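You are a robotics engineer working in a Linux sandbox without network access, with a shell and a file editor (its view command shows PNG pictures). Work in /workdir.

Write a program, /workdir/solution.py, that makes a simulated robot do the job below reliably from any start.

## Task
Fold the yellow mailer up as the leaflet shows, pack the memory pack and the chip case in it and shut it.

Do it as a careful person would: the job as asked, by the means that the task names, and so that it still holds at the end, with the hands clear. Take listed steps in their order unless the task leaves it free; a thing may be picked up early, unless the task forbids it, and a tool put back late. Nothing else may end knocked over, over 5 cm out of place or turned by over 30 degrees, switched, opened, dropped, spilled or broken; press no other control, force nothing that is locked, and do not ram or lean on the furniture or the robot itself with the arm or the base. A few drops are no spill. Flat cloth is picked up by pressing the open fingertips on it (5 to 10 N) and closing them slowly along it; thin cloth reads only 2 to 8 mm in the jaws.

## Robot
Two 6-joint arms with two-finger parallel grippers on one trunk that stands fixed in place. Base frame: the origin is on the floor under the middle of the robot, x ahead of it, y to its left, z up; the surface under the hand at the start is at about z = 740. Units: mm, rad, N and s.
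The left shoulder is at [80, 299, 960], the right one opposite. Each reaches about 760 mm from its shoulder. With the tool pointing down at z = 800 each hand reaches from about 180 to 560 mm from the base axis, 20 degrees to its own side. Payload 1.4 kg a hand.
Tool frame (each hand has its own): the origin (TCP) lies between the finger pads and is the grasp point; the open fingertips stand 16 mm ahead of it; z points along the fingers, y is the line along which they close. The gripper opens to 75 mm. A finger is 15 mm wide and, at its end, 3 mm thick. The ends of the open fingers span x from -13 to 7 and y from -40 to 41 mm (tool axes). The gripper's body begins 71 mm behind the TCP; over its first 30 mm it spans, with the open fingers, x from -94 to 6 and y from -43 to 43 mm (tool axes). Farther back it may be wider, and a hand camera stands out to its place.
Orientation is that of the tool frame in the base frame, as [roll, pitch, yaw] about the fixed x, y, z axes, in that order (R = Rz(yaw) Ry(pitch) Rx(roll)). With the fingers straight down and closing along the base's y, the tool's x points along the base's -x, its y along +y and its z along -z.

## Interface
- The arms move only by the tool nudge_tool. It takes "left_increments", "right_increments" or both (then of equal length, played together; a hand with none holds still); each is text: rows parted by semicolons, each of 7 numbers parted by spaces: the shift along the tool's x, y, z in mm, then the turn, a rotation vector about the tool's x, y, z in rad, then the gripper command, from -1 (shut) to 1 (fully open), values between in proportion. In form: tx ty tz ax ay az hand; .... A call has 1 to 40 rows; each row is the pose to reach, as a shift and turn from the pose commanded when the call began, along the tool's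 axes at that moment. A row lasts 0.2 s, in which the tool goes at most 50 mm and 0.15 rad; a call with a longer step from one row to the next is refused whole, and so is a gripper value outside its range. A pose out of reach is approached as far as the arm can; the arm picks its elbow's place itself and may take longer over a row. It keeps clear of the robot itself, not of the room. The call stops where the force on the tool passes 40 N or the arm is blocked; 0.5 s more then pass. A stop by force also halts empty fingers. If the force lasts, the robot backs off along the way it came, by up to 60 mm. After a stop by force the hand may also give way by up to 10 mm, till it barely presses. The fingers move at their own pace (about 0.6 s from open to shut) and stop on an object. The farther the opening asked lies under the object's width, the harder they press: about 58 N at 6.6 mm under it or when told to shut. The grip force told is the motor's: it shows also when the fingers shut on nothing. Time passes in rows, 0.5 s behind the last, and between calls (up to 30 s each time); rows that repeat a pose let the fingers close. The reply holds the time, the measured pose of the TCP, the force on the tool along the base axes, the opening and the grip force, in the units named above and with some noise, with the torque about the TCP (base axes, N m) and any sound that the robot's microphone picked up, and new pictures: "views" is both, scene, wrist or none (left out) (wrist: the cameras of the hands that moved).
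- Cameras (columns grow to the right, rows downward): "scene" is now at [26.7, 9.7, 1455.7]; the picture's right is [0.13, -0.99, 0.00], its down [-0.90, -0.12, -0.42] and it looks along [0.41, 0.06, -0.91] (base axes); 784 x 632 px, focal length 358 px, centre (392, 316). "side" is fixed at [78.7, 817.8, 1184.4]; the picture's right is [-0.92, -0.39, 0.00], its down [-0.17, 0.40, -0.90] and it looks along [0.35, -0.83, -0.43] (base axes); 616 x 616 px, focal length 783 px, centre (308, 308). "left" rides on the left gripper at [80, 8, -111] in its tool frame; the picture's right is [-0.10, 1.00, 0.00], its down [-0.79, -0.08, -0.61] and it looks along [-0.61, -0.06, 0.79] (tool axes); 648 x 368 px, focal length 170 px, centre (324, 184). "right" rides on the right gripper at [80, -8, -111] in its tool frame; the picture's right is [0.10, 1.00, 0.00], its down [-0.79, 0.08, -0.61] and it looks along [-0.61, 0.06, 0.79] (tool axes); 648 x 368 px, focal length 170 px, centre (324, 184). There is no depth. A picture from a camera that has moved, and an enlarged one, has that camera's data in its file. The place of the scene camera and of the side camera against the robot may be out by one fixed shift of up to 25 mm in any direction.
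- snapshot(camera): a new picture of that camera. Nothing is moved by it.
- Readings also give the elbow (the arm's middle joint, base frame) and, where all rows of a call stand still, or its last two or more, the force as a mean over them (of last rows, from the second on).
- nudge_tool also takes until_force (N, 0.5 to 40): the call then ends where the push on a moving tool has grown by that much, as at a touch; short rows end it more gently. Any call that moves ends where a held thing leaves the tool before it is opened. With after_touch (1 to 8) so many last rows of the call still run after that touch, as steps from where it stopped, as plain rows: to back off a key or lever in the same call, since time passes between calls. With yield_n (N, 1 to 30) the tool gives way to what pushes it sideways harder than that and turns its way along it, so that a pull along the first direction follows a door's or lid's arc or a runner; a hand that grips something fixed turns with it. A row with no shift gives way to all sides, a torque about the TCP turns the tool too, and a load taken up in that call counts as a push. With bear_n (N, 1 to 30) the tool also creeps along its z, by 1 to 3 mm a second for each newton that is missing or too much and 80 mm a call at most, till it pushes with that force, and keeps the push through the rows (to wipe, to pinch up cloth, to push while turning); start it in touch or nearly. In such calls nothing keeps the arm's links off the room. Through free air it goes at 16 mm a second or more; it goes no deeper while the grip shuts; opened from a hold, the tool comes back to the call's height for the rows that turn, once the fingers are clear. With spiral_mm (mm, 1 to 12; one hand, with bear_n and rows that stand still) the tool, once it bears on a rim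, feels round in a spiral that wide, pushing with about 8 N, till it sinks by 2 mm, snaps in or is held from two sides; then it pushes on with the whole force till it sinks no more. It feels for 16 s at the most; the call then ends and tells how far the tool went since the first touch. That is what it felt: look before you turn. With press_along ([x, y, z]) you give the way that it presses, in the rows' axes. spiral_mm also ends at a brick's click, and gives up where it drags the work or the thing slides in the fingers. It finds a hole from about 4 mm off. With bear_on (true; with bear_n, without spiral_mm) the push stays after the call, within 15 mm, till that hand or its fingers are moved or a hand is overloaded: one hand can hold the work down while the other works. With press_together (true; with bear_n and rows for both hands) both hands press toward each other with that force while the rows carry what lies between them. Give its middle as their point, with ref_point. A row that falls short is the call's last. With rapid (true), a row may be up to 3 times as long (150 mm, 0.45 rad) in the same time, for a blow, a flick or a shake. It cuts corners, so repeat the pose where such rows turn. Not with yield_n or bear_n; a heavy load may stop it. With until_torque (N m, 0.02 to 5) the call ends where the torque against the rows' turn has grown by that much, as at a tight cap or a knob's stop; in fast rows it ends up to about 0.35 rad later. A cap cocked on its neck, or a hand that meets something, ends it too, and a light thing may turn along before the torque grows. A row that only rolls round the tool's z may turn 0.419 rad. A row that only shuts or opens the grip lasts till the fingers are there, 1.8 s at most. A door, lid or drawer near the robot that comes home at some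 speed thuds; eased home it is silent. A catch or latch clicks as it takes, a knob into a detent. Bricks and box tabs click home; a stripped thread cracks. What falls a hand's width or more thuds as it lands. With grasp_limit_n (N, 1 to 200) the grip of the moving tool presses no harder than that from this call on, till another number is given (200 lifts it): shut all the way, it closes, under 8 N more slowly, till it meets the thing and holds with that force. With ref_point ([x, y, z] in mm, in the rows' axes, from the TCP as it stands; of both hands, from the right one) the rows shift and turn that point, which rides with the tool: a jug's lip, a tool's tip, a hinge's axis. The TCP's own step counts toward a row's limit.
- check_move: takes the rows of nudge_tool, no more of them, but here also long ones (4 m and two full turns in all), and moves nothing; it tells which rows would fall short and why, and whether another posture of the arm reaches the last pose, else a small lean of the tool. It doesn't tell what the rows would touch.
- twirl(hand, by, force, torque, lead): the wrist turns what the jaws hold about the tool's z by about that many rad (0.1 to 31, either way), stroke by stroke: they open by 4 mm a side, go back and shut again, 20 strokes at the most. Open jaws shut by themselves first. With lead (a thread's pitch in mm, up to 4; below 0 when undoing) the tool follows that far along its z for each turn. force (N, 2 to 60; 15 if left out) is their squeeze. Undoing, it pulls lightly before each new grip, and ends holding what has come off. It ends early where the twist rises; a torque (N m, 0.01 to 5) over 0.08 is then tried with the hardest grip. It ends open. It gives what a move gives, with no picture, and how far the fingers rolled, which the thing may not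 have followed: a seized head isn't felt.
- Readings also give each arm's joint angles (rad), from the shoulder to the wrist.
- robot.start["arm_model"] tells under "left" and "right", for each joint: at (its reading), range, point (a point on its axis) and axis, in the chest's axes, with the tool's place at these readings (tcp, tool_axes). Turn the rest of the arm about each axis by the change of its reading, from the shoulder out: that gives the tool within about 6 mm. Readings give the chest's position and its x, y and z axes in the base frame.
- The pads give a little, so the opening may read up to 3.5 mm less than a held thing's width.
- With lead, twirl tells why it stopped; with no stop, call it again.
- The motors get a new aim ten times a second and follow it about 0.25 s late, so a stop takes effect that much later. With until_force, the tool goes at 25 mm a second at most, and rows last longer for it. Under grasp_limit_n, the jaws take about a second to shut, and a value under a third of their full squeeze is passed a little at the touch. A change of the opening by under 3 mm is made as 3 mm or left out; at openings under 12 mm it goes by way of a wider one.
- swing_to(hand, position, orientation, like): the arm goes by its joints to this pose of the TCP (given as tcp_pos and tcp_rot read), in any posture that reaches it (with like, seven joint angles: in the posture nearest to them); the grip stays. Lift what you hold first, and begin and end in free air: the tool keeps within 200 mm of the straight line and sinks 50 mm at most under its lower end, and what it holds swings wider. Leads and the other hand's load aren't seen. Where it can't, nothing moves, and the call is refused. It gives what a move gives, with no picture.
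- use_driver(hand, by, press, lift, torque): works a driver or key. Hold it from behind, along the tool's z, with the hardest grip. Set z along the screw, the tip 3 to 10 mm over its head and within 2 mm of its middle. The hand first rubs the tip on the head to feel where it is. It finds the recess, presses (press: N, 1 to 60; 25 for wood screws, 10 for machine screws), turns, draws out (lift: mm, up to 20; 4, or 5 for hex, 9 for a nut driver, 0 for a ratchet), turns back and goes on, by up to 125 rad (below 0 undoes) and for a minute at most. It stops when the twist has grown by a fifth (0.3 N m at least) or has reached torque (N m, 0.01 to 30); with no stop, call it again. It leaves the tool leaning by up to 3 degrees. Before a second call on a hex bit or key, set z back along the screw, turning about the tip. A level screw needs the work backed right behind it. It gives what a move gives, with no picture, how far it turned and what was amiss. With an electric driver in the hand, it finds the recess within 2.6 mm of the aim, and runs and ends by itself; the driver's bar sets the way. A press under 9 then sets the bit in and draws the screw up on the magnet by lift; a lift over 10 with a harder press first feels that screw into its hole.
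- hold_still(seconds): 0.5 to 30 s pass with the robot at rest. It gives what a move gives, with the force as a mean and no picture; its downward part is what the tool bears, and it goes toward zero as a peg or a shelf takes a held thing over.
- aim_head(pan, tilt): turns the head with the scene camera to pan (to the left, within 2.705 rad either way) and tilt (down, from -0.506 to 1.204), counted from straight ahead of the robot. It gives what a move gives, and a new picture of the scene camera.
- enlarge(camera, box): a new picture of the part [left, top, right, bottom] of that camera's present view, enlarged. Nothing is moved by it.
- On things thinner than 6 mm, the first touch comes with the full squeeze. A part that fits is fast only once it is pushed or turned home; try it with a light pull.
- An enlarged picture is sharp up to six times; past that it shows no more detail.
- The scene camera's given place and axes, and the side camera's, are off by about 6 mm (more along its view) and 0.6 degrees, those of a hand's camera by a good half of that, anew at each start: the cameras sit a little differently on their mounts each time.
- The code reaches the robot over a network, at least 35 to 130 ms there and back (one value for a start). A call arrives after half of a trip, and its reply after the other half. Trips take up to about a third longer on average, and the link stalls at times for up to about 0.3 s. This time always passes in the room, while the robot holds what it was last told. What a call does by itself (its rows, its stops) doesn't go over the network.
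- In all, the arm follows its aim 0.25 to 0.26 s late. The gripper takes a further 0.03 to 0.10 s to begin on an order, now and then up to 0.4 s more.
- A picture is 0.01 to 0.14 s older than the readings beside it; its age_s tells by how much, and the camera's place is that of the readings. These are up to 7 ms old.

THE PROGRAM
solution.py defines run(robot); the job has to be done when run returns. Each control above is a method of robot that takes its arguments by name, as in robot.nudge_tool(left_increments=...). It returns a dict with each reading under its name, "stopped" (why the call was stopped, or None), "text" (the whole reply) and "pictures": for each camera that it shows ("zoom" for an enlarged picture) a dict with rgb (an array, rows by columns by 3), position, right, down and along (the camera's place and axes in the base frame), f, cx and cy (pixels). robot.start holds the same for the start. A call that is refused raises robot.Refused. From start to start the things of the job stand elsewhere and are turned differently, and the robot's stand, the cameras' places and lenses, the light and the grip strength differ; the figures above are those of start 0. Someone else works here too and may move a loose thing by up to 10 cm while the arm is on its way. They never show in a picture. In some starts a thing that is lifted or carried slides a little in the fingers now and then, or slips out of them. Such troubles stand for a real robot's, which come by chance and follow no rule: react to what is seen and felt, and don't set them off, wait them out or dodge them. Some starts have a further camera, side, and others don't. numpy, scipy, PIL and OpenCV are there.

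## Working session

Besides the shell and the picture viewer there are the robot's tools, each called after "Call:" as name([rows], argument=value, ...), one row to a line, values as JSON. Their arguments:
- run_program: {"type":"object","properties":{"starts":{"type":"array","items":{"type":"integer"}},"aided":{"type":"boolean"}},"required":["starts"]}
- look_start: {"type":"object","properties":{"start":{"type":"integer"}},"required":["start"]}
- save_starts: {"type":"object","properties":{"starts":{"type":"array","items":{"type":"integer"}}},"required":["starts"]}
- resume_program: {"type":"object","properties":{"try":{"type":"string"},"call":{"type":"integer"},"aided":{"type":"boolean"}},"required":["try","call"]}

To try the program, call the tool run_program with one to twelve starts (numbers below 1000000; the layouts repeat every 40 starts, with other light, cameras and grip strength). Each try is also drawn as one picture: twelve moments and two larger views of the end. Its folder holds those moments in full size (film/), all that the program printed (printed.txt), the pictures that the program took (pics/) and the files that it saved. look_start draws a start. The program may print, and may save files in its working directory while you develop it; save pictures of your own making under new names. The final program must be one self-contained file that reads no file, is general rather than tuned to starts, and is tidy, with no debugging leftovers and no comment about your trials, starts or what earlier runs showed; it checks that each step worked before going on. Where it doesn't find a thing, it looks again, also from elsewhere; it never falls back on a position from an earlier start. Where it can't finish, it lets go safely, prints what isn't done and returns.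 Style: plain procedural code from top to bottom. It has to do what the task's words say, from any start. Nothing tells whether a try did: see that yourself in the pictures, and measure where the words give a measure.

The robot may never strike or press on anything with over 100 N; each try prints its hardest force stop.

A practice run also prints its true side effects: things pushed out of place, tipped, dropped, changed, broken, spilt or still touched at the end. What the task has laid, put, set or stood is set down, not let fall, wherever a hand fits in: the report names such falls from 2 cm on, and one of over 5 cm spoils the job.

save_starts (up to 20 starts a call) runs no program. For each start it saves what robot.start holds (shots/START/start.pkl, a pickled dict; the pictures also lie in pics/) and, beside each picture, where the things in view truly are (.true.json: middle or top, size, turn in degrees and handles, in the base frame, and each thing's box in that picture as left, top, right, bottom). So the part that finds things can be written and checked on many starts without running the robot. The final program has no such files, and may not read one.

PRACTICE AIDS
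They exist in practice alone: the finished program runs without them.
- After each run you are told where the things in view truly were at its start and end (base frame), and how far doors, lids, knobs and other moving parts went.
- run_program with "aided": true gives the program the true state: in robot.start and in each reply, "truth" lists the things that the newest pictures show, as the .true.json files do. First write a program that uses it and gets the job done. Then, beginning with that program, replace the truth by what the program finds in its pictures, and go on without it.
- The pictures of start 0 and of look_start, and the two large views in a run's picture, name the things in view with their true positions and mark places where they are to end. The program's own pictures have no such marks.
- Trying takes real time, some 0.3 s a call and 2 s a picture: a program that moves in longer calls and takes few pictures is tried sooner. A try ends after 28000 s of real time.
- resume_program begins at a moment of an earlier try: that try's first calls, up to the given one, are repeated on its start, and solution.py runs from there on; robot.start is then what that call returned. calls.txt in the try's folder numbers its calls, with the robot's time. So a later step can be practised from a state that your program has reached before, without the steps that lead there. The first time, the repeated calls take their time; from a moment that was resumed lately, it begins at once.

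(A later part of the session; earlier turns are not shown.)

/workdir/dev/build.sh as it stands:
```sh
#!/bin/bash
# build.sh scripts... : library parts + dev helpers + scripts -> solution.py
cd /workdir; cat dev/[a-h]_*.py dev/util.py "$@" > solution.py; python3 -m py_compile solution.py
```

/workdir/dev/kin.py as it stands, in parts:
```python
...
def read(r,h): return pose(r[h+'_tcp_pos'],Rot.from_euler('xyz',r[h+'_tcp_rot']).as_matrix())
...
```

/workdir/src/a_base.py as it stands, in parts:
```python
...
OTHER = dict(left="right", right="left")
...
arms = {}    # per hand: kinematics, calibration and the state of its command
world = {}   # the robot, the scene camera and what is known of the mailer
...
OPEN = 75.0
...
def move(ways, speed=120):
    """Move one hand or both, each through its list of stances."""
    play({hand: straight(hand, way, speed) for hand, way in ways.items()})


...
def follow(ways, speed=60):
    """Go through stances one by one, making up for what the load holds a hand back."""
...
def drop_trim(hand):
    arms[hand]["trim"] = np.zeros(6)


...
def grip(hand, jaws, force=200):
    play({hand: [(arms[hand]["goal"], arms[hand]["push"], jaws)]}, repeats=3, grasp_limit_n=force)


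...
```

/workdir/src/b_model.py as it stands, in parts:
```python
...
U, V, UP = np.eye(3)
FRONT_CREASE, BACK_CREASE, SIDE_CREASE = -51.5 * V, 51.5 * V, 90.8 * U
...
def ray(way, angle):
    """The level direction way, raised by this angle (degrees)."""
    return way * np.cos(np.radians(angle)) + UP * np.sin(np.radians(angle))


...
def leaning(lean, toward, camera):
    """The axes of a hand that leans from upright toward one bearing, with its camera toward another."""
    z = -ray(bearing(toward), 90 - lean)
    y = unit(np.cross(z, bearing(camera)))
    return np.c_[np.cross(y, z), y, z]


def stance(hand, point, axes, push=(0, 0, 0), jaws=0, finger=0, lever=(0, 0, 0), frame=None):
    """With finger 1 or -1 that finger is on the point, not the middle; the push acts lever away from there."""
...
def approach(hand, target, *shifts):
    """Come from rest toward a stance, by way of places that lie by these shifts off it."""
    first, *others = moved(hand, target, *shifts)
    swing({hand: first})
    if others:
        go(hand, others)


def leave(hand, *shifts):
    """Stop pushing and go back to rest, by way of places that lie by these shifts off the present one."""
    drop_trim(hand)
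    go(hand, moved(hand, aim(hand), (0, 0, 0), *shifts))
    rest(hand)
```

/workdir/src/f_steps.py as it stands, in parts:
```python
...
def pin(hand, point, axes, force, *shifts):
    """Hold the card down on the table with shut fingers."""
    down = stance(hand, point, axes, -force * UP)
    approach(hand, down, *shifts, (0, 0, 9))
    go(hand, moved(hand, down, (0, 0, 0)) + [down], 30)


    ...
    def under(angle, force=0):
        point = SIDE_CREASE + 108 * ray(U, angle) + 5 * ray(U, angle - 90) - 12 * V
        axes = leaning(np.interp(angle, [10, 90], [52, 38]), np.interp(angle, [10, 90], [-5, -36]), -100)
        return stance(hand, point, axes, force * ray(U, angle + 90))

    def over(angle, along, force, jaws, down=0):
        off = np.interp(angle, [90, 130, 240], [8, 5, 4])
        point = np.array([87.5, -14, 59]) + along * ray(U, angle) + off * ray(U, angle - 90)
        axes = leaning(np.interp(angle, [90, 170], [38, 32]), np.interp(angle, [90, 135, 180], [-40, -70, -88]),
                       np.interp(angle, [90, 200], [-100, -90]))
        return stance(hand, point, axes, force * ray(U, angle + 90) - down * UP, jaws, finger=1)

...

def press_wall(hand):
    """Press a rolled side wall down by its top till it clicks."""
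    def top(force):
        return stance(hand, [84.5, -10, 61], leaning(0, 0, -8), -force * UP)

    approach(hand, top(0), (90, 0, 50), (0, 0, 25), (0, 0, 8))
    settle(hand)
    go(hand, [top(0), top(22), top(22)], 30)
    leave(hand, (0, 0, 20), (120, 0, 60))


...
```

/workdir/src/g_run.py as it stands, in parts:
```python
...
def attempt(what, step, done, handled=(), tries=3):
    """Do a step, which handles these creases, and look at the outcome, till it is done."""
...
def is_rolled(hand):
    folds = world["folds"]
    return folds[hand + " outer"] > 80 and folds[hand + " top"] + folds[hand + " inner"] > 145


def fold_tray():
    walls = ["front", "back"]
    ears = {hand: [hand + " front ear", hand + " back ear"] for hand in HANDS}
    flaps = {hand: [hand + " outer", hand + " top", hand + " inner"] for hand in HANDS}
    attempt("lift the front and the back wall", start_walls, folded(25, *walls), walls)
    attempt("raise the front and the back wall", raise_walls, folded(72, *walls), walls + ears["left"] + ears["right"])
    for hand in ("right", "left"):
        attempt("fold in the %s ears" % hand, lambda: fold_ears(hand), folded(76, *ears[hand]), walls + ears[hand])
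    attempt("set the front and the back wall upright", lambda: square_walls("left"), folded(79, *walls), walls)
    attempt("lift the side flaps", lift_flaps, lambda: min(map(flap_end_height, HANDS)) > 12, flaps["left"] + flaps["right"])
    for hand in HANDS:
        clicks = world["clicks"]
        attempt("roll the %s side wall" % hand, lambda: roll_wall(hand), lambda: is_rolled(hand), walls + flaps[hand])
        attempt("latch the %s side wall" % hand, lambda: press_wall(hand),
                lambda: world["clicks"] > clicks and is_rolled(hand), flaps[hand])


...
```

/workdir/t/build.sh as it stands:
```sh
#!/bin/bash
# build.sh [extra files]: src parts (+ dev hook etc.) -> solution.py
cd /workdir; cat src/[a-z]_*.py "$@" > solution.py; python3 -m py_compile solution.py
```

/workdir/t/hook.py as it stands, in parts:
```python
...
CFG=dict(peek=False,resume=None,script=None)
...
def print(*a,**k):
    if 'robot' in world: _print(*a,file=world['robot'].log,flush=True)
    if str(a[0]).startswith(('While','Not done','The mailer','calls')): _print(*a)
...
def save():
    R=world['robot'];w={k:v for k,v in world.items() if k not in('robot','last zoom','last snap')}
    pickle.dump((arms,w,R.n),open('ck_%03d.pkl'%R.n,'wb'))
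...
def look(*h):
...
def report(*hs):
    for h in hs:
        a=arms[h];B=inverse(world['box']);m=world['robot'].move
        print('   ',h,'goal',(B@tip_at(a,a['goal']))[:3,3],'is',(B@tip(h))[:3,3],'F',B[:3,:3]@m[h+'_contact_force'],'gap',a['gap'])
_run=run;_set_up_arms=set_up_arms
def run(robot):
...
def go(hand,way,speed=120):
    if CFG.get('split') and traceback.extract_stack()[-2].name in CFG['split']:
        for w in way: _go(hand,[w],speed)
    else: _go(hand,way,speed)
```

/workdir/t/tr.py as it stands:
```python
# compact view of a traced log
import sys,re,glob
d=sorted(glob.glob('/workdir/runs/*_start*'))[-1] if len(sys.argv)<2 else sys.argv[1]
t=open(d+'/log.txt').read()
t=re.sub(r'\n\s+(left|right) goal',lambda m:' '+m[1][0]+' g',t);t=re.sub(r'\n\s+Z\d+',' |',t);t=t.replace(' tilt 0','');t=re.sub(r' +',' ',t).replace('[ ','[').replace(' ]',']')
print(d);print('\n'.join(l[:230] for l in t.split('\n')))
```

Call:
resume_program(try="093_start10", call=315, aided=true)

```text
start 10: the program ran to its end; ended at 838 s after 34 calls; force stops 0; side effects: none; picture: runs/097_start10/film.png
truly, at the start (base frame, mm): yellow mailer middle [461.0, 134.0, 741.0], turned -105.0 degrees; memory pack middle [483.0, 416.0, 748.0], turned 131.0 degrees; yellow mailer inside top [464.0, 133.0, 743.0], turned -105.0 degrees; chip case middle [545.0, -285.0, 748.0], turned 33.0 degrees; yellow mailer front wall middle [382.0, 155.0, 741.0], turned to 0.0 degrees (shut 90.0, open 0.0); yellow mailer left front ear middle [411.0, 261.0, 741.0], turned to -0.0 degrees (shut 90.0, open 0.0); yellow mailer right front ear middle [356.0, 48.0, 741.0], turned to -0.0 degrees (shut 90.0, open 0.0); yellow mailer left outer wall middle [491.0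, 251.0, 741.0], turned to -0.0 degrees (shut 90.0, open 0.0); yellow mailer right outer wall middle [430.0, 18.0, 741.0], turned to -0.0 degrees (shut 90.0, open 0.0); yellow mailer left wall top middle [499.0, 283.0, 741.0], turned to -0.0 degrees (shut 90.0, open 0.0); yellow mailer right wall top middle [422.0, -14.0, 741.0], turned to -0.0 degrees (shut 90.0, open 0.0); yellow mailer left inner wall middle [507.0, 314.0, 741.0], turned to -0.0 degrees (shut 90.0, open 0.0); yellow mailer right inner wall middle [414.0, -45.0, 741.0], turned to -0.0 degrees (shut 90.0, open 0.0); yellow mailer back wall middle [539.0, 114.0, 741.0], turned to -0.0 degrees (shut 90.0, open 0.0); yellow mailer left back ear middle [565.0, 221.0, 741.0], turned to 0.0 degrees (shut 90.0, open 0.0); yellow mailer right back ear middle [510.0, 8.0, 741.0], turned to 0.0 degrees (shut 90.0, open 0.0)
truly, at the end (base frame, mm): yellow mailer middle [375.0, 0.0, 741.0], turned -90.0 degrees; memory pack middle [483.0, 416.0, 748.0], turned 131.0 degrees; yellow mailer inside top [379.0, 0.0, 743.0], turned -90.0 degrees; chip case middle [402.0, -366.0, 748.0], turned 0.0 degrees; yellow mailer right wall top middle [376.0, -128.0, 790.0], turned to 49.9 degrees (shut 90.0, open 0.0); yellow mailer right inner wall middle [376.0, -103.0, 809.0], turned to 46.3 degrees (shut 90.0, open 0.0); yellow mailer right outer wall middle [376.0, -110.0, 764.0], turned to 50.3 degrees (shut 90.0, open 0.0); yellow mailer left lid wing middle [429.0, 101.0, 851.0], turned to 0.2 degrees (shut 90.0, open 0.0); yellow mailer right lid wing middle [429.0, -101.0, 851.0], turned to 0.3 degrees (shut 90.0, open 0.0); yellow mailer left wall top middle [375.0, 88.0, 800.0], turned to 94.7 degrees (shut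 90.0, open 0.0); yellow mailer right front ear middle [346.0, -88.0, 770.0], turned to 88.0 degrees (shut 90.0, open 0.0); yellow mailer left front ear middle [345.0, 88.0, 770.0], turned to 89.4 degrees (shut 90.0, open 0.0); yellow mailer left outer wall middle [375.0, 91.0, 771.0], turned to 89.5 degrees (shut 90.0, open 0.0); yellow mailer left inner wall middle [375.0, 84.0, 771.0], turned to 84.6 degrees (shut 90.0, open 0.0); yellow mailer right back ear middle [405.0, -88.0, 770.0], turned to 89.1 degrees (shut 90.0, open 0.0); yellow mailer front wall middle [323.0, 0.0, 771.0], turned to 88.6 degrees (shut 90.0, open 0.0)
truly, parts that move: yellow mailer front wall turns from 90 (shut) to 0 (open) degrees: 0 at the start, 0 to 88.6 on the way, 88.6 at the end; yellow mailer left front ear turns from 90 (shut) to 0 (open) degrees: -0 at the start, -0 to 89.4 on the way, 89.4 at the end; yellow mailer right front ear turns from 90 (shut) to 0 (open) degrees: -0 at the start, -0 to 90 on the way, 88 at the end; yellow mailer left outer wall turns from 90 (shut) to 0 (open) degrees: -0 at the start, -0 to 89.5 on the way, 89.5 at the end; yellow mailer right outer wall turns from 90 (shut) to 0 (open) degrees: -0 at the start, -0 to 90.4 on the way, 50.3 at the end; yellow mailer left wall top turns from 90 (shut) to 0 (open) degrees: -0 at the start, -0 to 94.9 on the way, 94.7 at the end; yellow mailer right wall top turns from 90 (shut) to 0 (open) degrees: -0 at the start, -0 to 93.2 on the way, 49.9 at the end; yellow mailer left inner wall turns from 90 (shut) to 0 (open) degrees: -0 at the start, -0 to 84.6 on the way, 84.6 at the end
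calls 349 clock 838.2 clicks 1
```

```bash
cd /workdir && python3 t/tr.py | sed -E 's/roll_wall://; s/ [lr][fb]e=[0-9]+//g'; ls runs/097_start10/*.pkl
```

```text
/workdir/runs/097_start10
T329 1200 r g [87.4 -5. 20.] is [81.1 -5.5 21.1] F [1.5 -6.7 2.8] gap 40.0 | [-0.3 -3.2] -0.2 ro=88 rt=84 ri=68
T331 1201 r g [87.4 -5. 20.] is [81.8 -3.8 20.8] F [2.6 -5.3 3.6] gap 21.1 | [-0.3 -3.2] -0.2 ro=89 rt=89 ri=75
T333 1202 r g [87.4 -5. 16.] is [82. -5.3 19.] F [0.3 -1.1 13.6] gap 21.4 | [-0.1 -3.2] -0.2 ro=89 rt=89 ri=75
T335 1202 r g [87.4 -5. 8.] is [81.6 -6.1 6.] F [-0.8 -0.9 14.1] gap 22.0 | [-0.1 -3.] -0.0 ro=89 rt=83 ri=83
T337 1203 r g [87.4 -5. 8.] is [81.1 -3.8 7.3] F [-0. -1. 3.7] gap 22.0 | [-0.1 -3.] -0.0 ro=89 rt=83 ri=84
T339 1204 r g [87.4 -5. 8.] is [81.6 -3.7 7.4] F [-2.1 1.1 2.] gap 35.0 | [-0.1 -3.] -0.0 ro=89 rt=82 ri=79
T341 1205 r g [207.4 -15. 98.] is [207.2 -14.7 98.6] F [-3.8 5.8 0.2] gap 35.0 | [-0.1 -3.] -0.0 ro=50 rt=50 ri=46
T343 1205 r g [381.7 -153.3 190.] is [380.6 -154.6 188.] F [-2.2 0.9 -4.] gap 0.0 | [-0.1 -3.] -0.0 ro=50 rt=50 ri=46
T345 1206 l g [-236. -43. 131.4] is [-237. -40.3 133.] F [2.2 1.1 -3.1] gap 0.0 | [-0.2 -3.1] -0.1 ro=51 rt=50 ri=46
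T347 1206 l g [-388.3 -146.6 190.] is [-388.2 -146.1 190.7] F [1.5 -0.1 -4.3] gap 0.0 | [-0.2 -3.] 0.0 ro=50 rt=50 ri=46
L349 838s [latch the left side wall] [379. -1.8] -89.5 moved [-0.3 -1.] -0.0 fr=87 ba=86 li=5 tu=-2 lw=2 lo=90 lt=83 li=89 rw=2 ro=53 rt=44 ri=48 
calls 349 clock 838.2 clicks 1

runs/097_start10/ck_328.pkl
runs/097_start10/ck_349.pkl
runs/097_start10/rec_349.pkl
```

```bash
cd /workdir; cat > /tmp/c.py <<'E'
def roll_wall(hand):
    def astride(height, jaws, *push):
        return stance(hand, [87.4, -5, height], leaning(31, -90, -90), push or (0, 0, 0), jaws)
    go(hand, [astride(20, 40)], 50)
    for g,F in((8.5,12),(7.5,16),(6.5,20)):
        grip(hand, g)
        print('grip force',world['robot'].move[hand+'_finger_force'])
        go(hand, [astride(17, g, 0, 0, -F/2), astride(12, g, 0, 0, -F),astride(8, g, 0, 0, -F)], 20)
        go(hand, [astride(8, g)], 40)
        if world['clicks']>1: break
        grip(hand, 16)
        go(hand, [astride(20, 16)], 50)
def _s():
    roll_wall('right')
CFG.update(resume='097_start10/ck_328.pkl',script=_s,zoom=((70,0,40),100),only=['right outer','right top','right inner'],trace=['roll_wall'],split=['roll_wall'])
E
t/build.sh t/hook.py /tmp/c.py
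```

```text
(no output)
```

Call:
resume_program(try="097_start10", call=328, aided=true)

```text
start 10: the program ran to its end; ended at 823 s after 12 calls; force stops 0; side effects: mailer is still touched; mailer right side is still touched; mailer right inner is still touched; picture: runs/098_start10/film.png
truly, at the start (base frame, mm): yellow mailer middle [461.0, 134.0, 741.0], turned -105.0 degrees; memory pack middle [483.0, 416.0, 748.0], turned 131.0 degrees; yellow mailer inside top [464.0, 133.0, 743.0], turned -105.0 degrees; chip case middle [545.0, -285.0, 748.0], turned 33.0 degrees; yellow mailer front wall middle [382.0, 155.0, 741.0], turned to 0.0 degrees (shut 90.0, open 0.0); yellow mailer left front ear middle [411.0, 261.0, 741.0], turned to -0.0 degrees (shut 90.0, open 0.0); yellow mailer right front ear middle [356.0, 48.0, 741.0], turned to -0.0 degrees (shut 90.0, open 0.0); yellow mailer left outer wall middle [491.0, 251.0, 741.0], turned to -0.0 degrees (shut 90.0, open 0.0); yellow mailer right outer wall middle [430.0, 18.0, 741.0], turned to -0.0 degrees (shut 90.0, open 0.0); yellow mailer left wall top middle [499.0, 283.0, 741.0], turned to -0.0 degrees (shut 90.0, open 0.0); yellow mailer right wall top middle [422.0, -14.0, 741.0], turned to -0.0 degrees (shut 90.0, open 0.0); yellow mailer left inner wall middle [507.0, 314.0, 741.0], turned to -0.0 degrees (shut 90.0, open 0.0); yellow mailer right inner wall middle [414.0, -45.0, 741.0], turned to -0.0 degrees (shut 90.0, open 0.0); yellow mailer back wall middle [539.0, 114.0, 741.0], turned to -0.0 degrees (shut 90.0, open 0.0); yellow mailer left back ear middle [565.0, 221.0, 741.0], turned to 0.0 degrees (shut 90.0, open 0.0); yellow mailer right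 back ear middle [510.0, 8.0, 741.0], turned to 0.0 degrees (shut 90.0, open 0.0)
truly, at the end (base frame, mm): yellow mailer middle [375.0, 0.0, 741.0], turned -90.0 degrees; memory pack middle [483.0, 416.0, 748.0], turned 131.0 degrees; yellow mailer inside top [379.0, 0.0, 743.0], turned -90.0 degrees; chip case middle [402.0, -366.0, 748.0], turned 0.0 degrees; yellow mailer right outer wall middle [376.0, -91.0, 771.0], turned to 89.6 degrees (shut 90.0, open 0.0); yellow mailer right inner wall middle [376.0, -84.0, 773.0], turned to 98.6 degrees (shut 90.0, open 0.0); yellow mailer right front ear middle [346.0, -87.0, 770.0], turned to 89.5 degrees (shut 90.0, open 0.0); yellow mailer right back ear middle [405.0, -87.0, 770.0], turned to 89.5 degrees (shut 90.0, open 0.0); yellow mailer right wall top middle [376.0, -87.0, 801.0], turned to 81.8 degrees (shut 90.0, open 0.0); yellow mailer left inner wall middle [375.0, 84.0, 771.0], turned to 84.6 degrees (shut 90.0, open 0.0); yellow mailer left outer wall middle [375.0, 91.0, 771.0], turned to 89.5 degrees (shut 90.0, open 0.0); yellow mailer front wall middle [323.0, 0.0, 771.0], turned to 89.0 degrees (shut 90.0, open 0.0); yellow mailer left wall top middle [375.0, 88.0, 800.0], turned to 94.7 degrees (shut 90.0, open 0.0); yellow mailer back wall middle [427.0, 1.0, 771.0], turned to 89.0 degrees (shut 90.0, open 0.0); yellow mailer right lid wing middle [429.0, -100.0, 851.0], turned to 0.3 degrees (shut 90.0, open 0.0); yellow mailer lid middle [429.0, 1.0, 850.0], turned to 0.2 degrees (shut 90.0, open 0.0)
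truly, parts that move: yellow mailer front wall turns from 90 (shut) to 0 (open) degrees: 0 at the start, 0 to 89 on the way, 89 at the end; yellow mailer left front ear turns from 90 (shut) to 0 (open) degrees: -0 at the start, -0 to -0 on the way, -0 at the end; yellow mailer right front ear turns from 90 (shut) to 0 (open) degrees: -0 at the start, -0 to 90 on the way, 89.5 at the end; yellow mailer left outer wall turns from 90 (shut) to 0 (open) degrees: -0 at the start, -0 to 89.5 on the way, 89.5 at the end; yellow mailer right outer wall turns from 90 (shut) to 0 (open) degrees: -0 at the start, -0 to 90.4 on the way, 89.6 at the end; yellow mailer left wall top turns from 90 (shut) to 0 (open) degrees: -0 at the start, -0 to 94.9 on the way, 94.7 at the end; yellow mailer right wall top turns from 90 (shut) to 0 (open) degrees: -0 at the start, -0 to 93.2 on the way, 81.8 at the end; yellow mailer left inner wall turns from 90 (shut) to 0 (open) degrees: -0 at the start, -0 to 84.6 on the way, 84.6 at the end
calls 340 clock 823.3 clicks 2
```

```bash
cd /workdir && python3 t/tr.py | sed -E 's/roll_wall://; s/ [lr][fb]e=[0-9]+//g'
```

```text
/workdir/runs/098_start10
T329 1656 r g [87.4 -5. 20.] is [81.2 -5.7 21.] F [1.2 -5.9 2.2] gap 40.0 | [-0.3 -3.2] -0.2 ro=88 rt=84 ri=68
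T331 1658 r g [87.4 -5. 20.] is [87. -4.4 20.7] F [3.3 -6.2 4.6] gap 9.3 | [-0.5 -3.] 0.1 ro=90 rt=71 ri=110
grip force 6.3
T333 1660 r g [87.4 -5. 17.] is [86.9 -5.5 18.1] F [0.5 -2.5 10.8] gap 9.3 | [-0.5 -3.] 0.1 ro=90 rt=80 ri=101
 call 335 ['_s', 'roll_wall'] ['heard: click']
T335 1660 r g [87.4 -5. 12.] is [87.3 -7.2 5.5] F [-1.4 1.1 10.] gap 9.6 | [-0.5 -3.] 0.1 ro=90 rt=82 ri=99
T337 1660 r g [87.4 -5. 8.] is [87.1 -7.7 2.6] F [-1.5 1.6 12.4] gap 9.3 | [-0.5 -3.] 0.1 ro=90 rt=82 ri=99
T339 1661 r g [87.4 -5. 8.] is [86.7 -5.6 4.2] F [1.2 -1.7 2.8] gap 9.3 | [-0.5 -3.] 0.1 ro=90 rt=82 ri=99
calls 340 clock 823.3 clicks 2
```

```bash
cd /workdir && python3 - <<'E'
s=open('src/f_steps.py').read()
a=s.index('    def astride(height, jaws, *push):');b=s.index("def press_wall(hand):")
s=s[:a]+'''    def outside(angle, tilt, jaws, force=0, down=0):
        point = SIDE_CREASE + 44 * ray(U, angle) + 3 * ray(U, angle - 90) - 14 * V
        axes = leaning(np.interp(tilt, [0, 20, 45], [32, 35, 48]), np.interp(tilt, [0, 20, 45], [-88, -58, -25]), -92)
        return stance(hand, point, axes, force * ray(U, angle + 90) - down * UP, jaws, finger=-1)

    def astride(height, jaws, down=0):
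        return stance(hand, [87.4, -5, height], leaning(31, -90, -90), -down * UP, jaws)

    folds = world["folds"]
    pin(OTHER[hand], [36, -13, 1.4], leaning(29, -44, -53), 13, (170, -30, 130), (30, -15, 110), (10, -5, 60))
    if folds[hand + " top"] + folds[hand + " inner"] < 65:
        approach(hand, under(6), (55, 0, 50), (35, 0, 6))
        go(hand, [under(8)] + [under(angle, 1.5) for angle in (20, 35, 50, 65, 80)], 60)
        follow({hand: [over(100, 42, 1.5, 0), over(120, 42, 2.6, 14), over(140, 40, 3.2, 32), over(160, 37, 4, 52),
                       over(180, 33, 4.5, 56), over(200, 31, 4.5, 52, 1), over(220, 32, 4, 44, 2)]})
    else:
        # A wall that has sprung open is set upright by one finger, and its inner wall brought down by the other.
        approach(hand, outside(50, 45, OPEN), (90, 0, 50), (30, 0, 5))
        go(hand, [outside(50, 45, OPEN), outside(70, 45, OPEN, 1.5), outside(90, 45, OPEN, 2.5)], 60)
        follow({hand: [outside(90, 32, 58, 2.5), outside(90, 20, 46, 1.5, 2), outside(90, 10, 42, 0, 3.5),
                       over(220, 32, 4, 44, 2)]})
    drop_trim(hand)
    clicks = world["clicks"]
    for jaws, down in ((8.3, 12), (7.5, 15), (6.8, 18)):
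        go(hand, [astride(20, arms[hand]["jaws"] - 4)], 50)
        grip(hand, jaws)
        go(hand, [astride(17, jaws, down / 2), astride(10, jaws, down), astride(9, jaws)], 20)
        if world["clicks"] > clicks:
            break
        grip(hand, 20)
    grip(hand, 35)
    leave(hand, (0, -10, 75), (120, -10, 90))
    leave(OTHER[hand], (5, 0, 30), (15, -10, 80), (200, -30, 130))


'''+s[b:]
open('src/f_steps.py','w').write(s)
E
python3 t/watch.py "state(front=88,back=88,front_ear=90,back_ear=90,outer=90,top=90,inner=90,right_outer=50,right_top=50,right_inner=46);watch(['right inner','tuck','lid','wing','table']);roll_wall('right')" | sed -n '2,13p'
cat > /tmp/c.py <<'E'
def _s():
    roll_wall('right');look('front','back','right outer','right top','right inner')
CFG.update(resume='097_start10/ck_349.pkl',script=_s,zoom=((70,0,40),100),only=['right outer','right top','right inner'],trace=['roll_wall'])
E
t/build.sh t/hook.py /tmp/c.py
```

```text
roll_wall:325 l clr 504 lim 0.43 base 119 {}
roll_wall:325 l clr 360 lim 0.73 base 89 {'lid': 10, 'table': 9}
roll_wall:325 l clr 365 lim 0.88 base 59 {'lid': 10, 'table': 0}
roll_wall:333 r clr 157 lim 0.45 base 101 {}
roll_wall:333 r clr 103 lim 0.64 base 76 {}
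roll_wall:334 r clr 48 lim 0.64 base 74 {'right inner': -4, 'right wing': 9, 'lid': 13}
roll_wall:335 r clr 50 lim 0.62 base 65 {'lid': 12, 'right wing': 11, 'right inner': -3}
roll_wall:335 r clr 53 lim 0.64 base 53 {'lid': 13, 'right wing': 13, 'right inner': -3}
roll_wall:335 r clr 52 lim 0.70 base 41 {'right inner': -3}
roll_wall:335 r clr 44 lim 0.75 base 31 {'right inner': -4}
roll_wall:340 r clr 43 lim 0.82 base 39 {'right inner': -6, 'lid': 8, 'right wing': 8}
roll_wall:341 r clr 43 lim 0.86 base 58 {'lid': 8, 'right wing': 8, 'right inner': -7}
```

Call:
resume_program(try="097_start10", call=349, aided=true)

```text
start 10: the program ran to its end; ended at 907 s after 55 calls; force stops 0; side effects: none; picture: runs/099_start10/film.png
truly, at the start (base frame, mm): yellow mailer middle [461.0, 134.0, 741.0], turned -105.0 degrees; memory pack middle [483.0, 416.0, 748.0], turned 131.0 degrees; yellow mailer inside top [464.0, 133.0, 743.0], turned -105.0 degrees; chip case middle [545.0, -285.0, 748.0], turned 33.0 degrees; yellow mailer front wall middle [382.0, 155.0, 741.0], turned to 0.0 degrees (shut 90.0, open 0.0); yellow mailer left front ear middle [411.0, 261.0, 741.0], turned to -0.0 degrees (shut 90.0, open 0.0); yellow mailer right front ear middle [356.0, 48.0, 741.0], turned to -0.0 degrees (shut 90.0, open 0.0); yellow mailer left outer wall middle [491.0, 251.0, 741.0], turned to -0.0 degrees (shut 90.0, open 0.0); yellow mailer right outer wall middle [430.0, 18.0, 741.0], turned to -0.0 degrees (shut 90.0, open 0.0); yellow mailer left wall top middle [499.0, 283.0, 741.0], turned to -0.0 degrees (shut 90.0, open 0.0); yellow mailer right wall top middle [422.0, -14.0, 741.0], turned to -0.0 degrees (shut 90.0, open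 0.0); yellow mailer left inner wall middle [507.0, 314.0, 741.0], turned to -0.0 degrees (shut 90.0, open 0.0); yellow mailer right inner wall middle [414.0, -45.0, 741.0], turned to -0.0 degrees (shut 90.0, open 0.0); yellow mailer back wall middle [539.0, 114.0, 741.0], turned to -0.0 degrees (shut 90.0, open 0.0); yellow mailer left back ear middle [565.0, 221.0, 741.0], turned to 0.0 degrees (shut 90.0, open 0.0); yellow mailer right back ear middle [510.0, 8.0, 741.0], turned to 0.0 degrees (shut 90.0, open 0.0)
truly, at the end (base frame, mm): yellow mailer middle [376.0, 0.0, 741.0], turned -89.0 degrees; memory pack middle [483.0, 416.0, 748.0], turned 131.0 degrees; yellow mailer inside top [380.0, 0.0, 743.0], turned -89.0 degrees; chip case middle [402.0, -366.0, 748.0], turned 0.0 degrees; yellow mailer right wall top middle [377.0, -127.0, 791.0], turned to 49.1 degrees (shut 90.0, open 0.0); yellow mailer right inner wall middle [376.0, -98.0, 801.0], turned to 65.5 degrees (shut 90.0, open 0.0); yellow mailer left lid wing middle [428.0, 101.0, 851.0], turned to 0.1 degrees (shut 90.0, open 0.0); yellow mailer right lid wing middle [430.0, -100.0, 851.0], turned to 0.3 degrees (shut 90.0, open 0.0); yellow mailer right outer wall middle [376.0, -109.0, 765.0], turned to 51.5 degrees (shut 90.0, open 0.0); yellow mailer left wall top middle [375.0, 88.0, 800.0], turned to 94.5 degrees (shut 90.0, open 0.0); yellow mailer right front ear middle [347.0, -88.0, 770.0], turned to 88.1 degrees (shut 90.0, open 0.0); yellow mailer left front ear middle [345.0, 87.0, 770.0], turned to 89.4 degrees (shut 90.0, open 0.0); yellow mailer left outer wall middle [375.0, 91.0, 771.0], turned to 89.5 degrees (shut 90.0, open 0.0); yellow mailer left inner wall middle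 [375.0, 84.0, 771.0], turned to 84.8 degrees (shut 90.0, open 0.0); yellow mailer front wall middle [323.0, 0.0, 771.0], turned to 88.6 degrees (shut 90.0, open 0.0); yellow mailer tuck flap middle [430.0, 0.0, 926.0], turned to 0.3 degrees (shut 90.0, open 0.0)
truly, parts that move: yellow mailer front wall turns from 90 (shut) to 0 (open) degrees: 0 at the start, 0 to 88.6 on the way, 88.6 at the end; yellow mailer left front ear turns from 90 (shut) to 0 (open) degrees: -0 at the start, -0 to 89.4 on the way, 89.4 at the end; yellow mailer right front ear turns from 90 (shut) to 0 (open) degrees: -0 at the start, -0 to 90 on the way, 88.1 at the end; yellow mailer left outer wall turns from 90 (shut) to 0 (open) degrees: -0 at the start, -0 to 89.5 on the way, 89.5 at the end; yellow mailer right outer wall turns from 90 (shut) to 0 (open) degrees: -0 at the start, -0 to 90.4 on the way, 51.5 at the end; yellow mailer left wall top turns from 90 (shut) to 0 (open) degrees: -0 at the start, -0 to 94.8 on the way, 94.5 at the end; yellow mailer right wall top turns from 90 (shut) to 0 (open) degrees: -0 at the start, -0 to 89 on the way, 49.1 at the end; yellow mailer left inner wall turns from 90 (shut) to 0 (open) degrees: -0 at the start, -0 to 84.8 on the way, 84.8 at the end
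calls 404 clock 906.8 clicks 1
```

```bash
cd /workdir && python3 t/tr.py | sed -E 's/ F \[[^]]*\]//;s/roll_wall://; s/ [lr][fb]e=[0-9]+//g'
```

```text
/workdir/runs/099_start10
T350 1198 l g [-206. -43. 131.4] is [-204.2 -45.5 132.2] gap 0.0 | [0.1 -2.1] -0.1 ro=50 rt=50
T352 1198 l g [-36. -13. 10.4] is [-38. -15.4 6.7] gap 0.0 | [-0.1 -3.6] -0.2 ro=50 rt=50
T354 1198 l g [-36. -13. 1.4] is [-37.5 -16.1 2.2] gap 0.0 | [-0.1 -3.6] -0.2 ro=50 rt=50
T356 1206 r g [185.2 -13.1 108.6] is [186.6 -13.5 107.2] gap 75.0 | [-0.1 -3.6] -0.2 ro=50 rt=50
T358 1206 r g [125.2 -13.1 63.6] is [124.8 -15.2 62.9] gap 75.0 | [0.1 -3.6] -0.2 ro=50 rt=50
T360 1207 r g [67.6 -13.1 70.8] is [64.9 -15.9 71.3] gap 75.0 | [0.1 -3.2] -0.2 ro=90 rt=50
T362 1208 r g [69.7 -13.2 60.1] is [66.5 -14. 63.7] gap 57.7 | [-0.5 -3.] 0.1 ro=90 rt=50
T364 1208 r g [72.4 -13.3 52.4] is [71.1 -14.6 49.4] gap 45.9 | [-0.5 -3.] 0.1 ro=88 rt=57
T366 1208 r g [73.3 -13.3 48.4] is [76.9 -18.7 43.6] gap 43.1 | [-0.5 -3.] 0.1 ro=82 rt=65 ri=59
T368 1208 r g [82.3 -14. 41.2] is [84. -17. 38.3] gap 43.4 | [-0.3 -2.8] 0.1 ro=85 rt=51 ri=87
T370 1213 r g [87.4 -5. 20.] is [81.6 -6.7 21.3] gap 40.3 | [-0.3 -2.8] 0.1 ro=88 rt=76 ri=76
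T372 1214 r g [87.4 -5. 20.] is [86.8 -5.4 21.] gap 8.7 | [-0.5 -2.8] 0.1 ro=90 rt=71 ri=109
T374 1215 r g [87.4 -5. 9.] is [87.3 -5.5 20.] gap 8.7 | [-0.5 -2.8] 0.1 ro=90 rt=71 ri=109
T376 1218 r g [87.4 -5. 9.] is [86.7 -5.5 21.2] gap 19.5 | [-0.3 -2.6] 0.3 ro=90 rt=69 ri=109
T378 1213 r g [87.4 -5. 20.] is [87.1 -4.6 21.8] gap 15.5 | [-0.3 -2.6] 0.3 ro=90 rt=69 ri=109
T380 1214 r g [87.4 -5. 20.] is [87.3 -4.5 21.8] gap 8.4 | [-0.3 -2.6] 0.3 ro=90 rt=70 ri=110
T382 1215 r g [87.4 -5. 9.] is [87. -5.1 20.3] gap 8.4 | [-0.3 -2.2] 0.3 ro=90 rt=70 ri=110
T384 1218 r g [87.4 -5. 9.] is [86.9 -4.9 21.4] gap 19.5 | [-0.3 -2.2] 0.3 ro=90 rt=69 ri=109
T386 1213 r g [87.4 -5. 20.] is [87.4 -3.8 22.] gap 15.5 | [-0.1 -2.2] 0.3 ro=90 rt=69 ri=109
T388 1214 r g [87.4 -5. 20.] is [87.5 -3.8 22.] gap 8.7 | [-0.1 -2.2] 0.3 ro=90 rt=70 ri=110
T390 1215 r g [87.4 -5. 9.] is [87.2 -4.5 20.3] gap 8.7 | [-0.1 -2.] 0.2 ro=90 rt=70 ri=110
T392 1218 r g [87.4 -5. 9.] is [87. -4.4 21.6] gap 19.5 | [-0.1 -2.] 0.2 ro=90 rt=69 ri=109
T394 1219 r g [87.4 -5. 9.] is [86.9 -4.4 21.6] gap 34.7 | [-0.1 -2.] 0.2 ro=90 rt=69 ri=109
T396 1220 r g [207.4 -15. 99.] is [209. -14.9 99.8] gap 34.7 | [-0.2 -1.9] 0.3 ro=90 rt=69 ri=109
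T398 1220 r g [381.9 -152.3 190.] is [381.2 -152.5 190.5] gap 0.0 | [0.1 -2.] 0.1 rt=49 ri=66
T400 1221 l g [-236. -43. 131.4] is [-237. -42.2 132.4] gap 0.0 | [0.1 -1.7] 0.2 rt=49 ri=66
T402 1221 l g [-388. -145.6 190.] is [-386.8 -146.2 191.5] gap 0.0 | [0.1 -1.7] 0.2 rt=49 ri=66
L404 906s [latch the left side wall] [379. -1.5] -89.3 moved [-0.2 0.] 0.2 fr=87 ba=86 li=5 tu=-2 lw=2 lo=90 lt=83 li=89 rw=2 ro=53 rt=43 ri=68 
calls 404 clock 906.8 clicks 1
```

```bash
cd /workdir && python3 t/tr.py | sed -n '11,16p' | cut -c1-130; sed -n '370,378p' runs/099_start10/calls.txt; ls runs/099_start10/pics | sed -n '10,16p'; grep -n "def astride" -A2 solution.py | head -8
```

```text
T368 roll_wall:1208 r g [82.3 -14. 41.2] is [84. -17. 38.3] F [1.2 -3. 3.1] gap 43.4 | [-0.3 -2.8] 0.1 ro=85 rt=51 ri=87
T370 roll_wall:1213 r g [87.4 -5. 20.] is [81.6 -6.7 21.3] F [1.3 -5.3 3.3] gap 40.3 | [-0.3 -2.8] 0.1 ro=88 rt=76 ri=76
T372 roll_wall:1214 r g [87.4 -5. 20.] is [86.8 -5.4 21.] F [4.2 -5.6 4.] gap 8.7 | [-0.5 -2.8] 0.1 ro=90 rt=71 ri=109
T374 roll_wall:1215 r g [87.4 -5. 9.] is [87.3 -5.5 20.] F [1.6 -4.4 15.4] gap 8.7 | [-0.5 -2.8] 0.1 ro=90 rt=71 ri=109
T376 roll_wall:1218 r g [87.4 -5. 9.] is [86.7 -5.5 21.2] F [0. 0.1 0.8] gap 19.5 | [-0.3 -2.6] 0.3 ro=90 rt=69 ri=109
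T378 roll_wall:1213 r g [87.4 -5. 20.] is [87.1 -4.6 21.8] F [-1. -1.5 -4.5] gap 15.5 | [-0.3 -2.6] 0.3 ro=90 rt=69 ri=109
370 861.9 s nudge_tool
371 862.0 s enlarge
372 863.9 s nudge_tool
373 864.0 s enlarge
374 867.8 s nudge_tool
375 867.9 s enlarge
376 870.6 s nudge_tool
377 870.7 s enlarge
378 871.9 s nudge_tool
411_zoom.png
413_zoom.json
413_zoom.png
415_zoom.json
415_zoom.png
417_zoom.json
417_zoom.png
1194:    def astride(height, jaws, down=0):
1195-        return stance(hand, [87.4, -5, height], leaning(31, -90, -90), -down * UP, jaws)
1196-
--
1403:    def astride(lid, tuck, along, forward, down, jaws=None, tilt=0):
1404-        ridge = LID_CREASE + 99.8 * ray(-V, 90 - lid) + 1.4 / np.cos(np.radians(tuck / 2)) * ray(-V, 180 - lid - tuck / 2)
1405-        slope, bend = np.radians([lid - tilt, lid - tilt + tuck])
```

```bash
cd /workdir && python3 - <<'E'
s=open('src/f_steps.py').read()
a=s.index('    for jaws, down in ((8.3, 12)');b=s.index("    grip(hand, 35)\n    leave(hand, (0, -10, 75)")
s=s[:a]+'''    for squeeze in (5, 3, 7):
        go(hand, [astride(20, arms[hand]["jaws"] - 4)], 50)
        grip(hand, 10.5)
        grip(hand, 0, force=squeeze)
        go(hand, [astride(17, 0, 6), astride(10, 0, 12), astride(9, 0)], 20)
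        if world["clicks"] > clicks:
            break
        grip(hand, 20)
'''+s[b:]
open('src/f_steps.py','w').write(s)
s=open('t/hook.py').read()
s=s.replace("'gap',a['gap'])\n_run","'gap',a['gap'],m[h+'_finger_force'])\n_run")
open('t/hook.py','w').write(s)
E
cat > /tmp/c.py <<'E'
_dt=drop_trim
def drop_trim(h):
    _dt(h)
    if traceback.extract_stack()[-2].name=='roll_wall': CFG.update(trace=['roll_wall'],split=['roll_wall']);save()
def _s():
    roll_wall('right');look('front','back','right outer','right top','right inner')
CFG.update(resume='097_start10/ck_349.pkl',script=_s,zoom=((70,0,40),100),only=['right outer','right top','right inner'])
E
t/build.sh t/hook.py /tmp/c.py
```

```text
(no output)
```

Call:
resume_program(try="097_start10", call=349, aided=true)

```text
start 10: the program ran to its end; ended at 917 s after 64 calls; force stops 0; side effects: none; picture: runs/100_start10/film.png
truly, at the start (base frame, mm): yellow mailer middle [461.0, 134.0, 741.0], turned -105.0 degrees; memory pack middle [483.0, 416.0, 748.0], turned 131.0 degrees; yellow mailer inside top [464.0, 133.0, 743.0], turned -105.0 degrees; chip case middle [545.0, -285.0, 748.0], turned 33.0 degrees; yellow mailer front wall middle [382.0, 155.0, 741.0], turned to 0.0 degrees (shut 90.0, open 0.0); yellow mailer left front ear middle [411.0, 261.0, 741.0], turned to -0.0 degrees (shut 90.0, open 0.0); yellow mailer right front ear middle [356.0, 48.0, 741.0], turned to -0.0 degrees (shut 90.0, open 0.0); yellow mailer left outer wall middle [491.0, 251.0, 741.0], turned to -0.0 degrees (shut 90.0, open 0.0); yellow mailer right outer wall middle [430.0, 18.0, 741.0], turned to -0.0 degrees (shut 90.0, open 0.0); yellow mailer left wall top middle [499.0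, 283.0, 741.0], turned to -0.0 degrees (shut 90.0, open 0.0); yellow mailer right wall top middle [422.0, -14.0, 741.0], turned to -0.0 degrees (shut 90.0, open 0.0); yellow mailer left inner wall middle [507.0, 314.0, 741.0], turned to -0.0 degrees (shut 90.0, open 0.0); yellow mailer right inner wall middle [414.0, -45.0, 741.0], turned to -0.0 degrees (shut 90.0, open 0.0); yellow mailer back wall middle [539.0, 114.0, 741.0], turned to -0.0 degrees (shut 90.0, open 0.0); yellow mailer left back ear middle [565.0, 221.0, 741.0], turned to 0.0 degrees (shut 90.0, open 0.0); yellow mailer right back ear middle [510.0, 8.0, 741.0], turned to 0.0 degrees (shut 90.0, open 0.0)
truly, at the end (base frame, mm): yellow mailer middle [376.0, 0.0, 741.0], turned -89.0 degrees; memory pack middle [483.0, 416.0, 748.0], turned 131.0 degrees; yellow mailer inside top [380.0, 0.0, 743.0], turned -89.0 degrees; chip case middle [402.0, -366.0, 748.0], turned 0.0 degrees; yellow mailer left lid wing middle [428.0, 101.0, 851.0], turned to 0.1 degrees (shut 90.0, open 0.0); yellow mailer right lid wing middle [430.0, -101.0, 851.0], turned to 0.3 degrees (shut 90.0, open 0.0); yellow mailer right wall top middle [377.0, -88.0, 801.0], turned to 83.3 degrees (shut 90.0, open 0.0); yellow mailer left wall top middle [375.0, 87.0, 800.0], turned to 94.5 degrees (shut 90.0, open 0.0); yellow mailer right front ear middle [348.0, -88.0, 770.0], turned to 89.4 degrees (shut 90.0, open 0.0); yellow mailer left front ear middle [346.0, 87.0, 770.0], turned to 89.4 degrees (shut 90.0, open 0.0); yellow mailer right outer wall middle [377.0, -92.0, 771.0], turned to 89.6 degrees (shut 90.0, open 0.0); yellow mailer left outer wall middle [375.0, 91.0, 771.0], turned to 89.5 degrees (shut 90.0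, open 0.0); yellow mailer right inner wall middle [377.0, -84.0, 773.0], turned to 95.9 degrees (shut 90.0, open 0.0); yellow mailer left inner wall middle [375.0, 83.0, 771.0], turned to 84.8 degrees (shut 90.0, open 0.0); yellow mailer right back ear middle [406.0, -88.0, 770.0], turned to 89.4 degrees (shut 90.0, open 0.0); yellow mailer front wall middle [324.0, -1.0, 771.0], turned to 89.4 degrees (shut 90.0, open 0.0)
truly, parts that move: yellow mailer front wall turns from 90 (shut) to 0 (open) degrees: 0 at the start, 0 to 89.4 on the way, 89.4 at the end; yellow mailer left front ear turns from 90 (shut) to 0 (open) degrees: -0 at the start, -0 to 89.4 on the way, 89.4 at the end; yellow mailer right front ear turns from 90 (shut) to 0 (open) degrees: -0 at the start, -0 to 90 on the way, 89.4 at the end; yellow mailer left outer wall turns from 90 (shut) to 0 (open) degrees: -0 at the start, -0 to 89.5 on the way, 89.5 at the end; yellow mailer right outer wall turns from 90 (shut) to 0 (open) degrees: -0 at the start, -0 to 90.4 on the way, 89.6 at the end; yellow mailer left wall top turns from 90 (shut) to 0 (open) degrees: -0 at the start, -0 to 94.7 on the way, 94.5 at the end; yellow mailer right wall top turns from 90 (shut) to 0 (open) degrees: -0 at the start, -0 to 84.3 on the way, 83.3 at the end; yellow mailer left inner wall turns from 90 (shut) to 0 (open) degrees: -0 at the start, -0 to 84.8 on the way, 84.8 at the end
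calls 413 clock 916.5 clicks 1
```

```bash
cd /workdir && python3 t/tr.py | sed -E 's/roll_wall://; s/ [lr][fb]e=[0-9]+//g' | cut -c1-150; ls runs/100*/*.pkl
```

```text
/workdir/runs/100_start10
T360 1213 r g [87.4 -5. 20.] is [82. -7. 21.] F [2.8 -5.2 2.6] gap 40.6 0.6 | [0.1 -2.] -0.0 ro=88 rt=77 ri=75
 call 362 ['roll_wall', 'grip'] ['stopped in row 2 (right hand): the held thing left the tool; the commanded pose is now the measured one']
T363 1214 r g [87.4 -5. 20.] is [87.5 -5.8 20.5] F [2.4 -4.4 2.6] gap 10.5 0.5 | [0.1 -2.] -0.0 ro=90 rt=74 ri=105
T365 1215 r g [87.4 -5. 20.] is [87.7 -5.7 20.5] F [2.7 -5.5 4.5] gap 9.0 25.2 | [0.1 -2.] -0.0 ro=90 rt=76 ri=105
T367 1216 r g [87.4 -5. 17.] is [87.6 -6.7 19.6] F [0.1 -1.7 12.4] gap 9.0 25.0 | [0.1 -2.] -0.0 ro=90 rt=76 ri=105
T369 1216 r g [87.4 -5. 10.] is [87.8 -7.7 17.5] F [1.7 -3.6 24.6] gap 9.0 25.4 | [0.1 -2.] -0.0 ro=90 rt=80 ri=100
T371 1216 r g [87.4 -5. 9.] is [87.7 -5.5 18.9] F [1.8 -5. 14.7] gap 9.0 25.4 | [0.1 -1.8] -0.0 ro=90 rt=81 ri=100
T373 1219 r g [87.4 -5. 9.] is [87.3 -5.2 20.1] F [0.3 -0. 0.4] gap 19.8 0.1 | [0.1 -1.8] -0.0 ro=90 rt=80 ri=99
T375 1213 r g [87.4 -5. 20.] is [87.6 -4.2 20.4] F [0.1 -1.7 -3.3] gap 17.1 0.1 | [0.1 -1.8] -0.0 ro=90 rt=80 ri=99
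T377 1214 r g [87.4 -5. 20.] is [87.4 -4. 20.5] F [-0.2 -0.4 -3.6] gap 10.8 0.0 | [0.1 -1.8] -0.0 ro=90 rt=80 ri=99
T379 1215 r g [87.4 -5. 20.] is [87.8 -4.1 20.6] F [-0.5 -0.4 -0.3] gap 9.3 7.7 | [0.3 -1.8] 0.1 ro=90 rt=81 ri=100
T381 1216 r g [87.4 -5. 17.] is [88. -5.5 16.7] F [1.3 -2.2 9.9] gap 9.3 6.0 | [0.3 -1.8] 0.1 ro=90 rt=81 ri=100
T383 1216 r g [87.4 -5. 10.] is [88.1 -9.2 2.8] F [-1.4 1.2 11.5] gap 9.3 6.1 | [0.3 -1.6] 0.3 ro=90 rt=84 ri=96
T385 1216 r g [87.4 -5. 9.] is [88.2 -6.6 4.2] F [-1. -0.9 3.1] gap 9.3 5.7 | [0.3 -1.6] 0.3 ro=90 rt=84 ri=96
T387 1219 r g [87.4 -5. 9.] is [89. -6.6 4.8] F [0.1 -0.7 0.5] gap 20.1 0.0 | [0.3 -1.6] 0.3 ro=90 rt=84 ri=96
T389 1213 r g [87.4 -5. 20.] is [86.1 -2.1 22.2] F [0.6 -0.8 -4.] gap 17.4 0.1 | [0.3 -1.6] 0.3 ro=90 rt=84 ri=96
T391 1214 r g [87.4 -5. 20.] is [87.6 -3. 22.] F [0.7 -0.3 -4.3] gap 10.2 1.1 | [0.3 -1.6] 0.3 ro=90 rt=83 ri=96
T393 1215 r g [87.4 -5. 20.] is [88. -2.9 22.1] F [-0.6 0.6 -0.4] gap 8.7 41.0 | [0.5 -1.6] 0.3 ro=90 rt=84 ri=96
T395 1216 r g [87.4 -5. 17.] is [88. -4.6 20.3] F [2.8 -4.1 12.4] gap 8.7 41.3 | [0.5 -1.6] 0.3 ro=90 rt=84 ri=96
T397 1216 r g [87.4 -5. 10.] is [88.1 -5.5 18.6] F [2.3 -3.7 26.8] gap 8.7 40.9 | [0.5 -1.2] 0.3 ro=90 rt=84 ri=96
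T399 1216 r g [87.4 -5. 9.] is [88. -3.3 20.1] F [2.8 -5.1 16.2] gap 8.7 41.7 | [0.5 -1.2] 0.3 ro=90 rt=84 ri=96
T401 1219 r g [87.4 -5. 9.] is [87.6 -3.1 21.2] F [0.6 0.2 0.1] gap 19.8 0.1 | [0.5 -1.2] 0.3 ro=90 rt=83 ri=96
T403 1220 r g [87.4 -5. 9.] is [87.5 -3.1 21.2] F [-0.6 0.5 1.] gap 34.7 0.1 | [0.5 -1.2] 0.3 ro=90 rt=83 ri=96
T405 1221 r g [207.4 -15. 99.] is [206.5 -14.7 100.1] F [-4.5 5.2 0.1] gap 34.7 0.0 | [0.5 -1.] 0.1 ro=90 rt=83 ri=96
T407 1221 r g [381.9 -152.3 190.] is [382.7 -153.1 188.6] F [-1.8 0.3 -3.6] gap 0.0 46.0 | [0.7 -1.] 0.1 ro=90 rt=83 ri=96
T409 1222 l g [-236. -43. 131.4] is [-236.3 -42.3 131.9] F [1.4 0.3 -3.9] gap 0.0 46.1 | [0.5 -1.2] 0.5 ro=90 rt=83 ri=96
T411 1222 l g [-388. -145.6 190.] is [-388.1 -145.4 191.5] F [1.1 0.4 -4.] gap 0.0 45.6 | [0.5 -1.2] 0.5 ro=90 rt=83 ri=96
L413 916s [latch the left side wall] [380. -2.] -89.1 moved [0.3 1.] 0.4 fr=88 ba=88 li=3 lw=2 lo=90 lt=83 li=89 rw=2 ro=90 rt=89 ri=91 
calls 413 clock 916.5 clicks 1

runs/100_start10/ck_359.pkl
runs/100_start10/ck_413.pkl
runs/100_start10/rec_413.pkl
```

```bash
cd /workdir; python3 - <<'E'
s=open('src/f_steps.py').read()
s=s.replace("for squeeze in (5, 3, 7):","for squeeze in (3, 2, 3):")
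open('src/f_steps.py','w').write(s)
s=open('src/g_run.py').read()
s=s.replace('''        clicks = world["clicks"]
        attempt("roll''','''        attempt("roll''')
s=s.replace('''        attempt("latch the %s side wall" % hand, lambda: press_wall(hand),
                lambda: world["clicks"] > clicks and is_rolled(hand), flaps[hand])
''','''        attempt("press the %s side wall home" % hand, lambda: (press_wall if is_rolled(hand) else roll_wall)(hand),
                lambda: is_rolled(hand), flaps[hand])
''')
open('src/g_run.py','w').write(s)
E
t/build.sh t/hook.py
```

```text
(no output)
```

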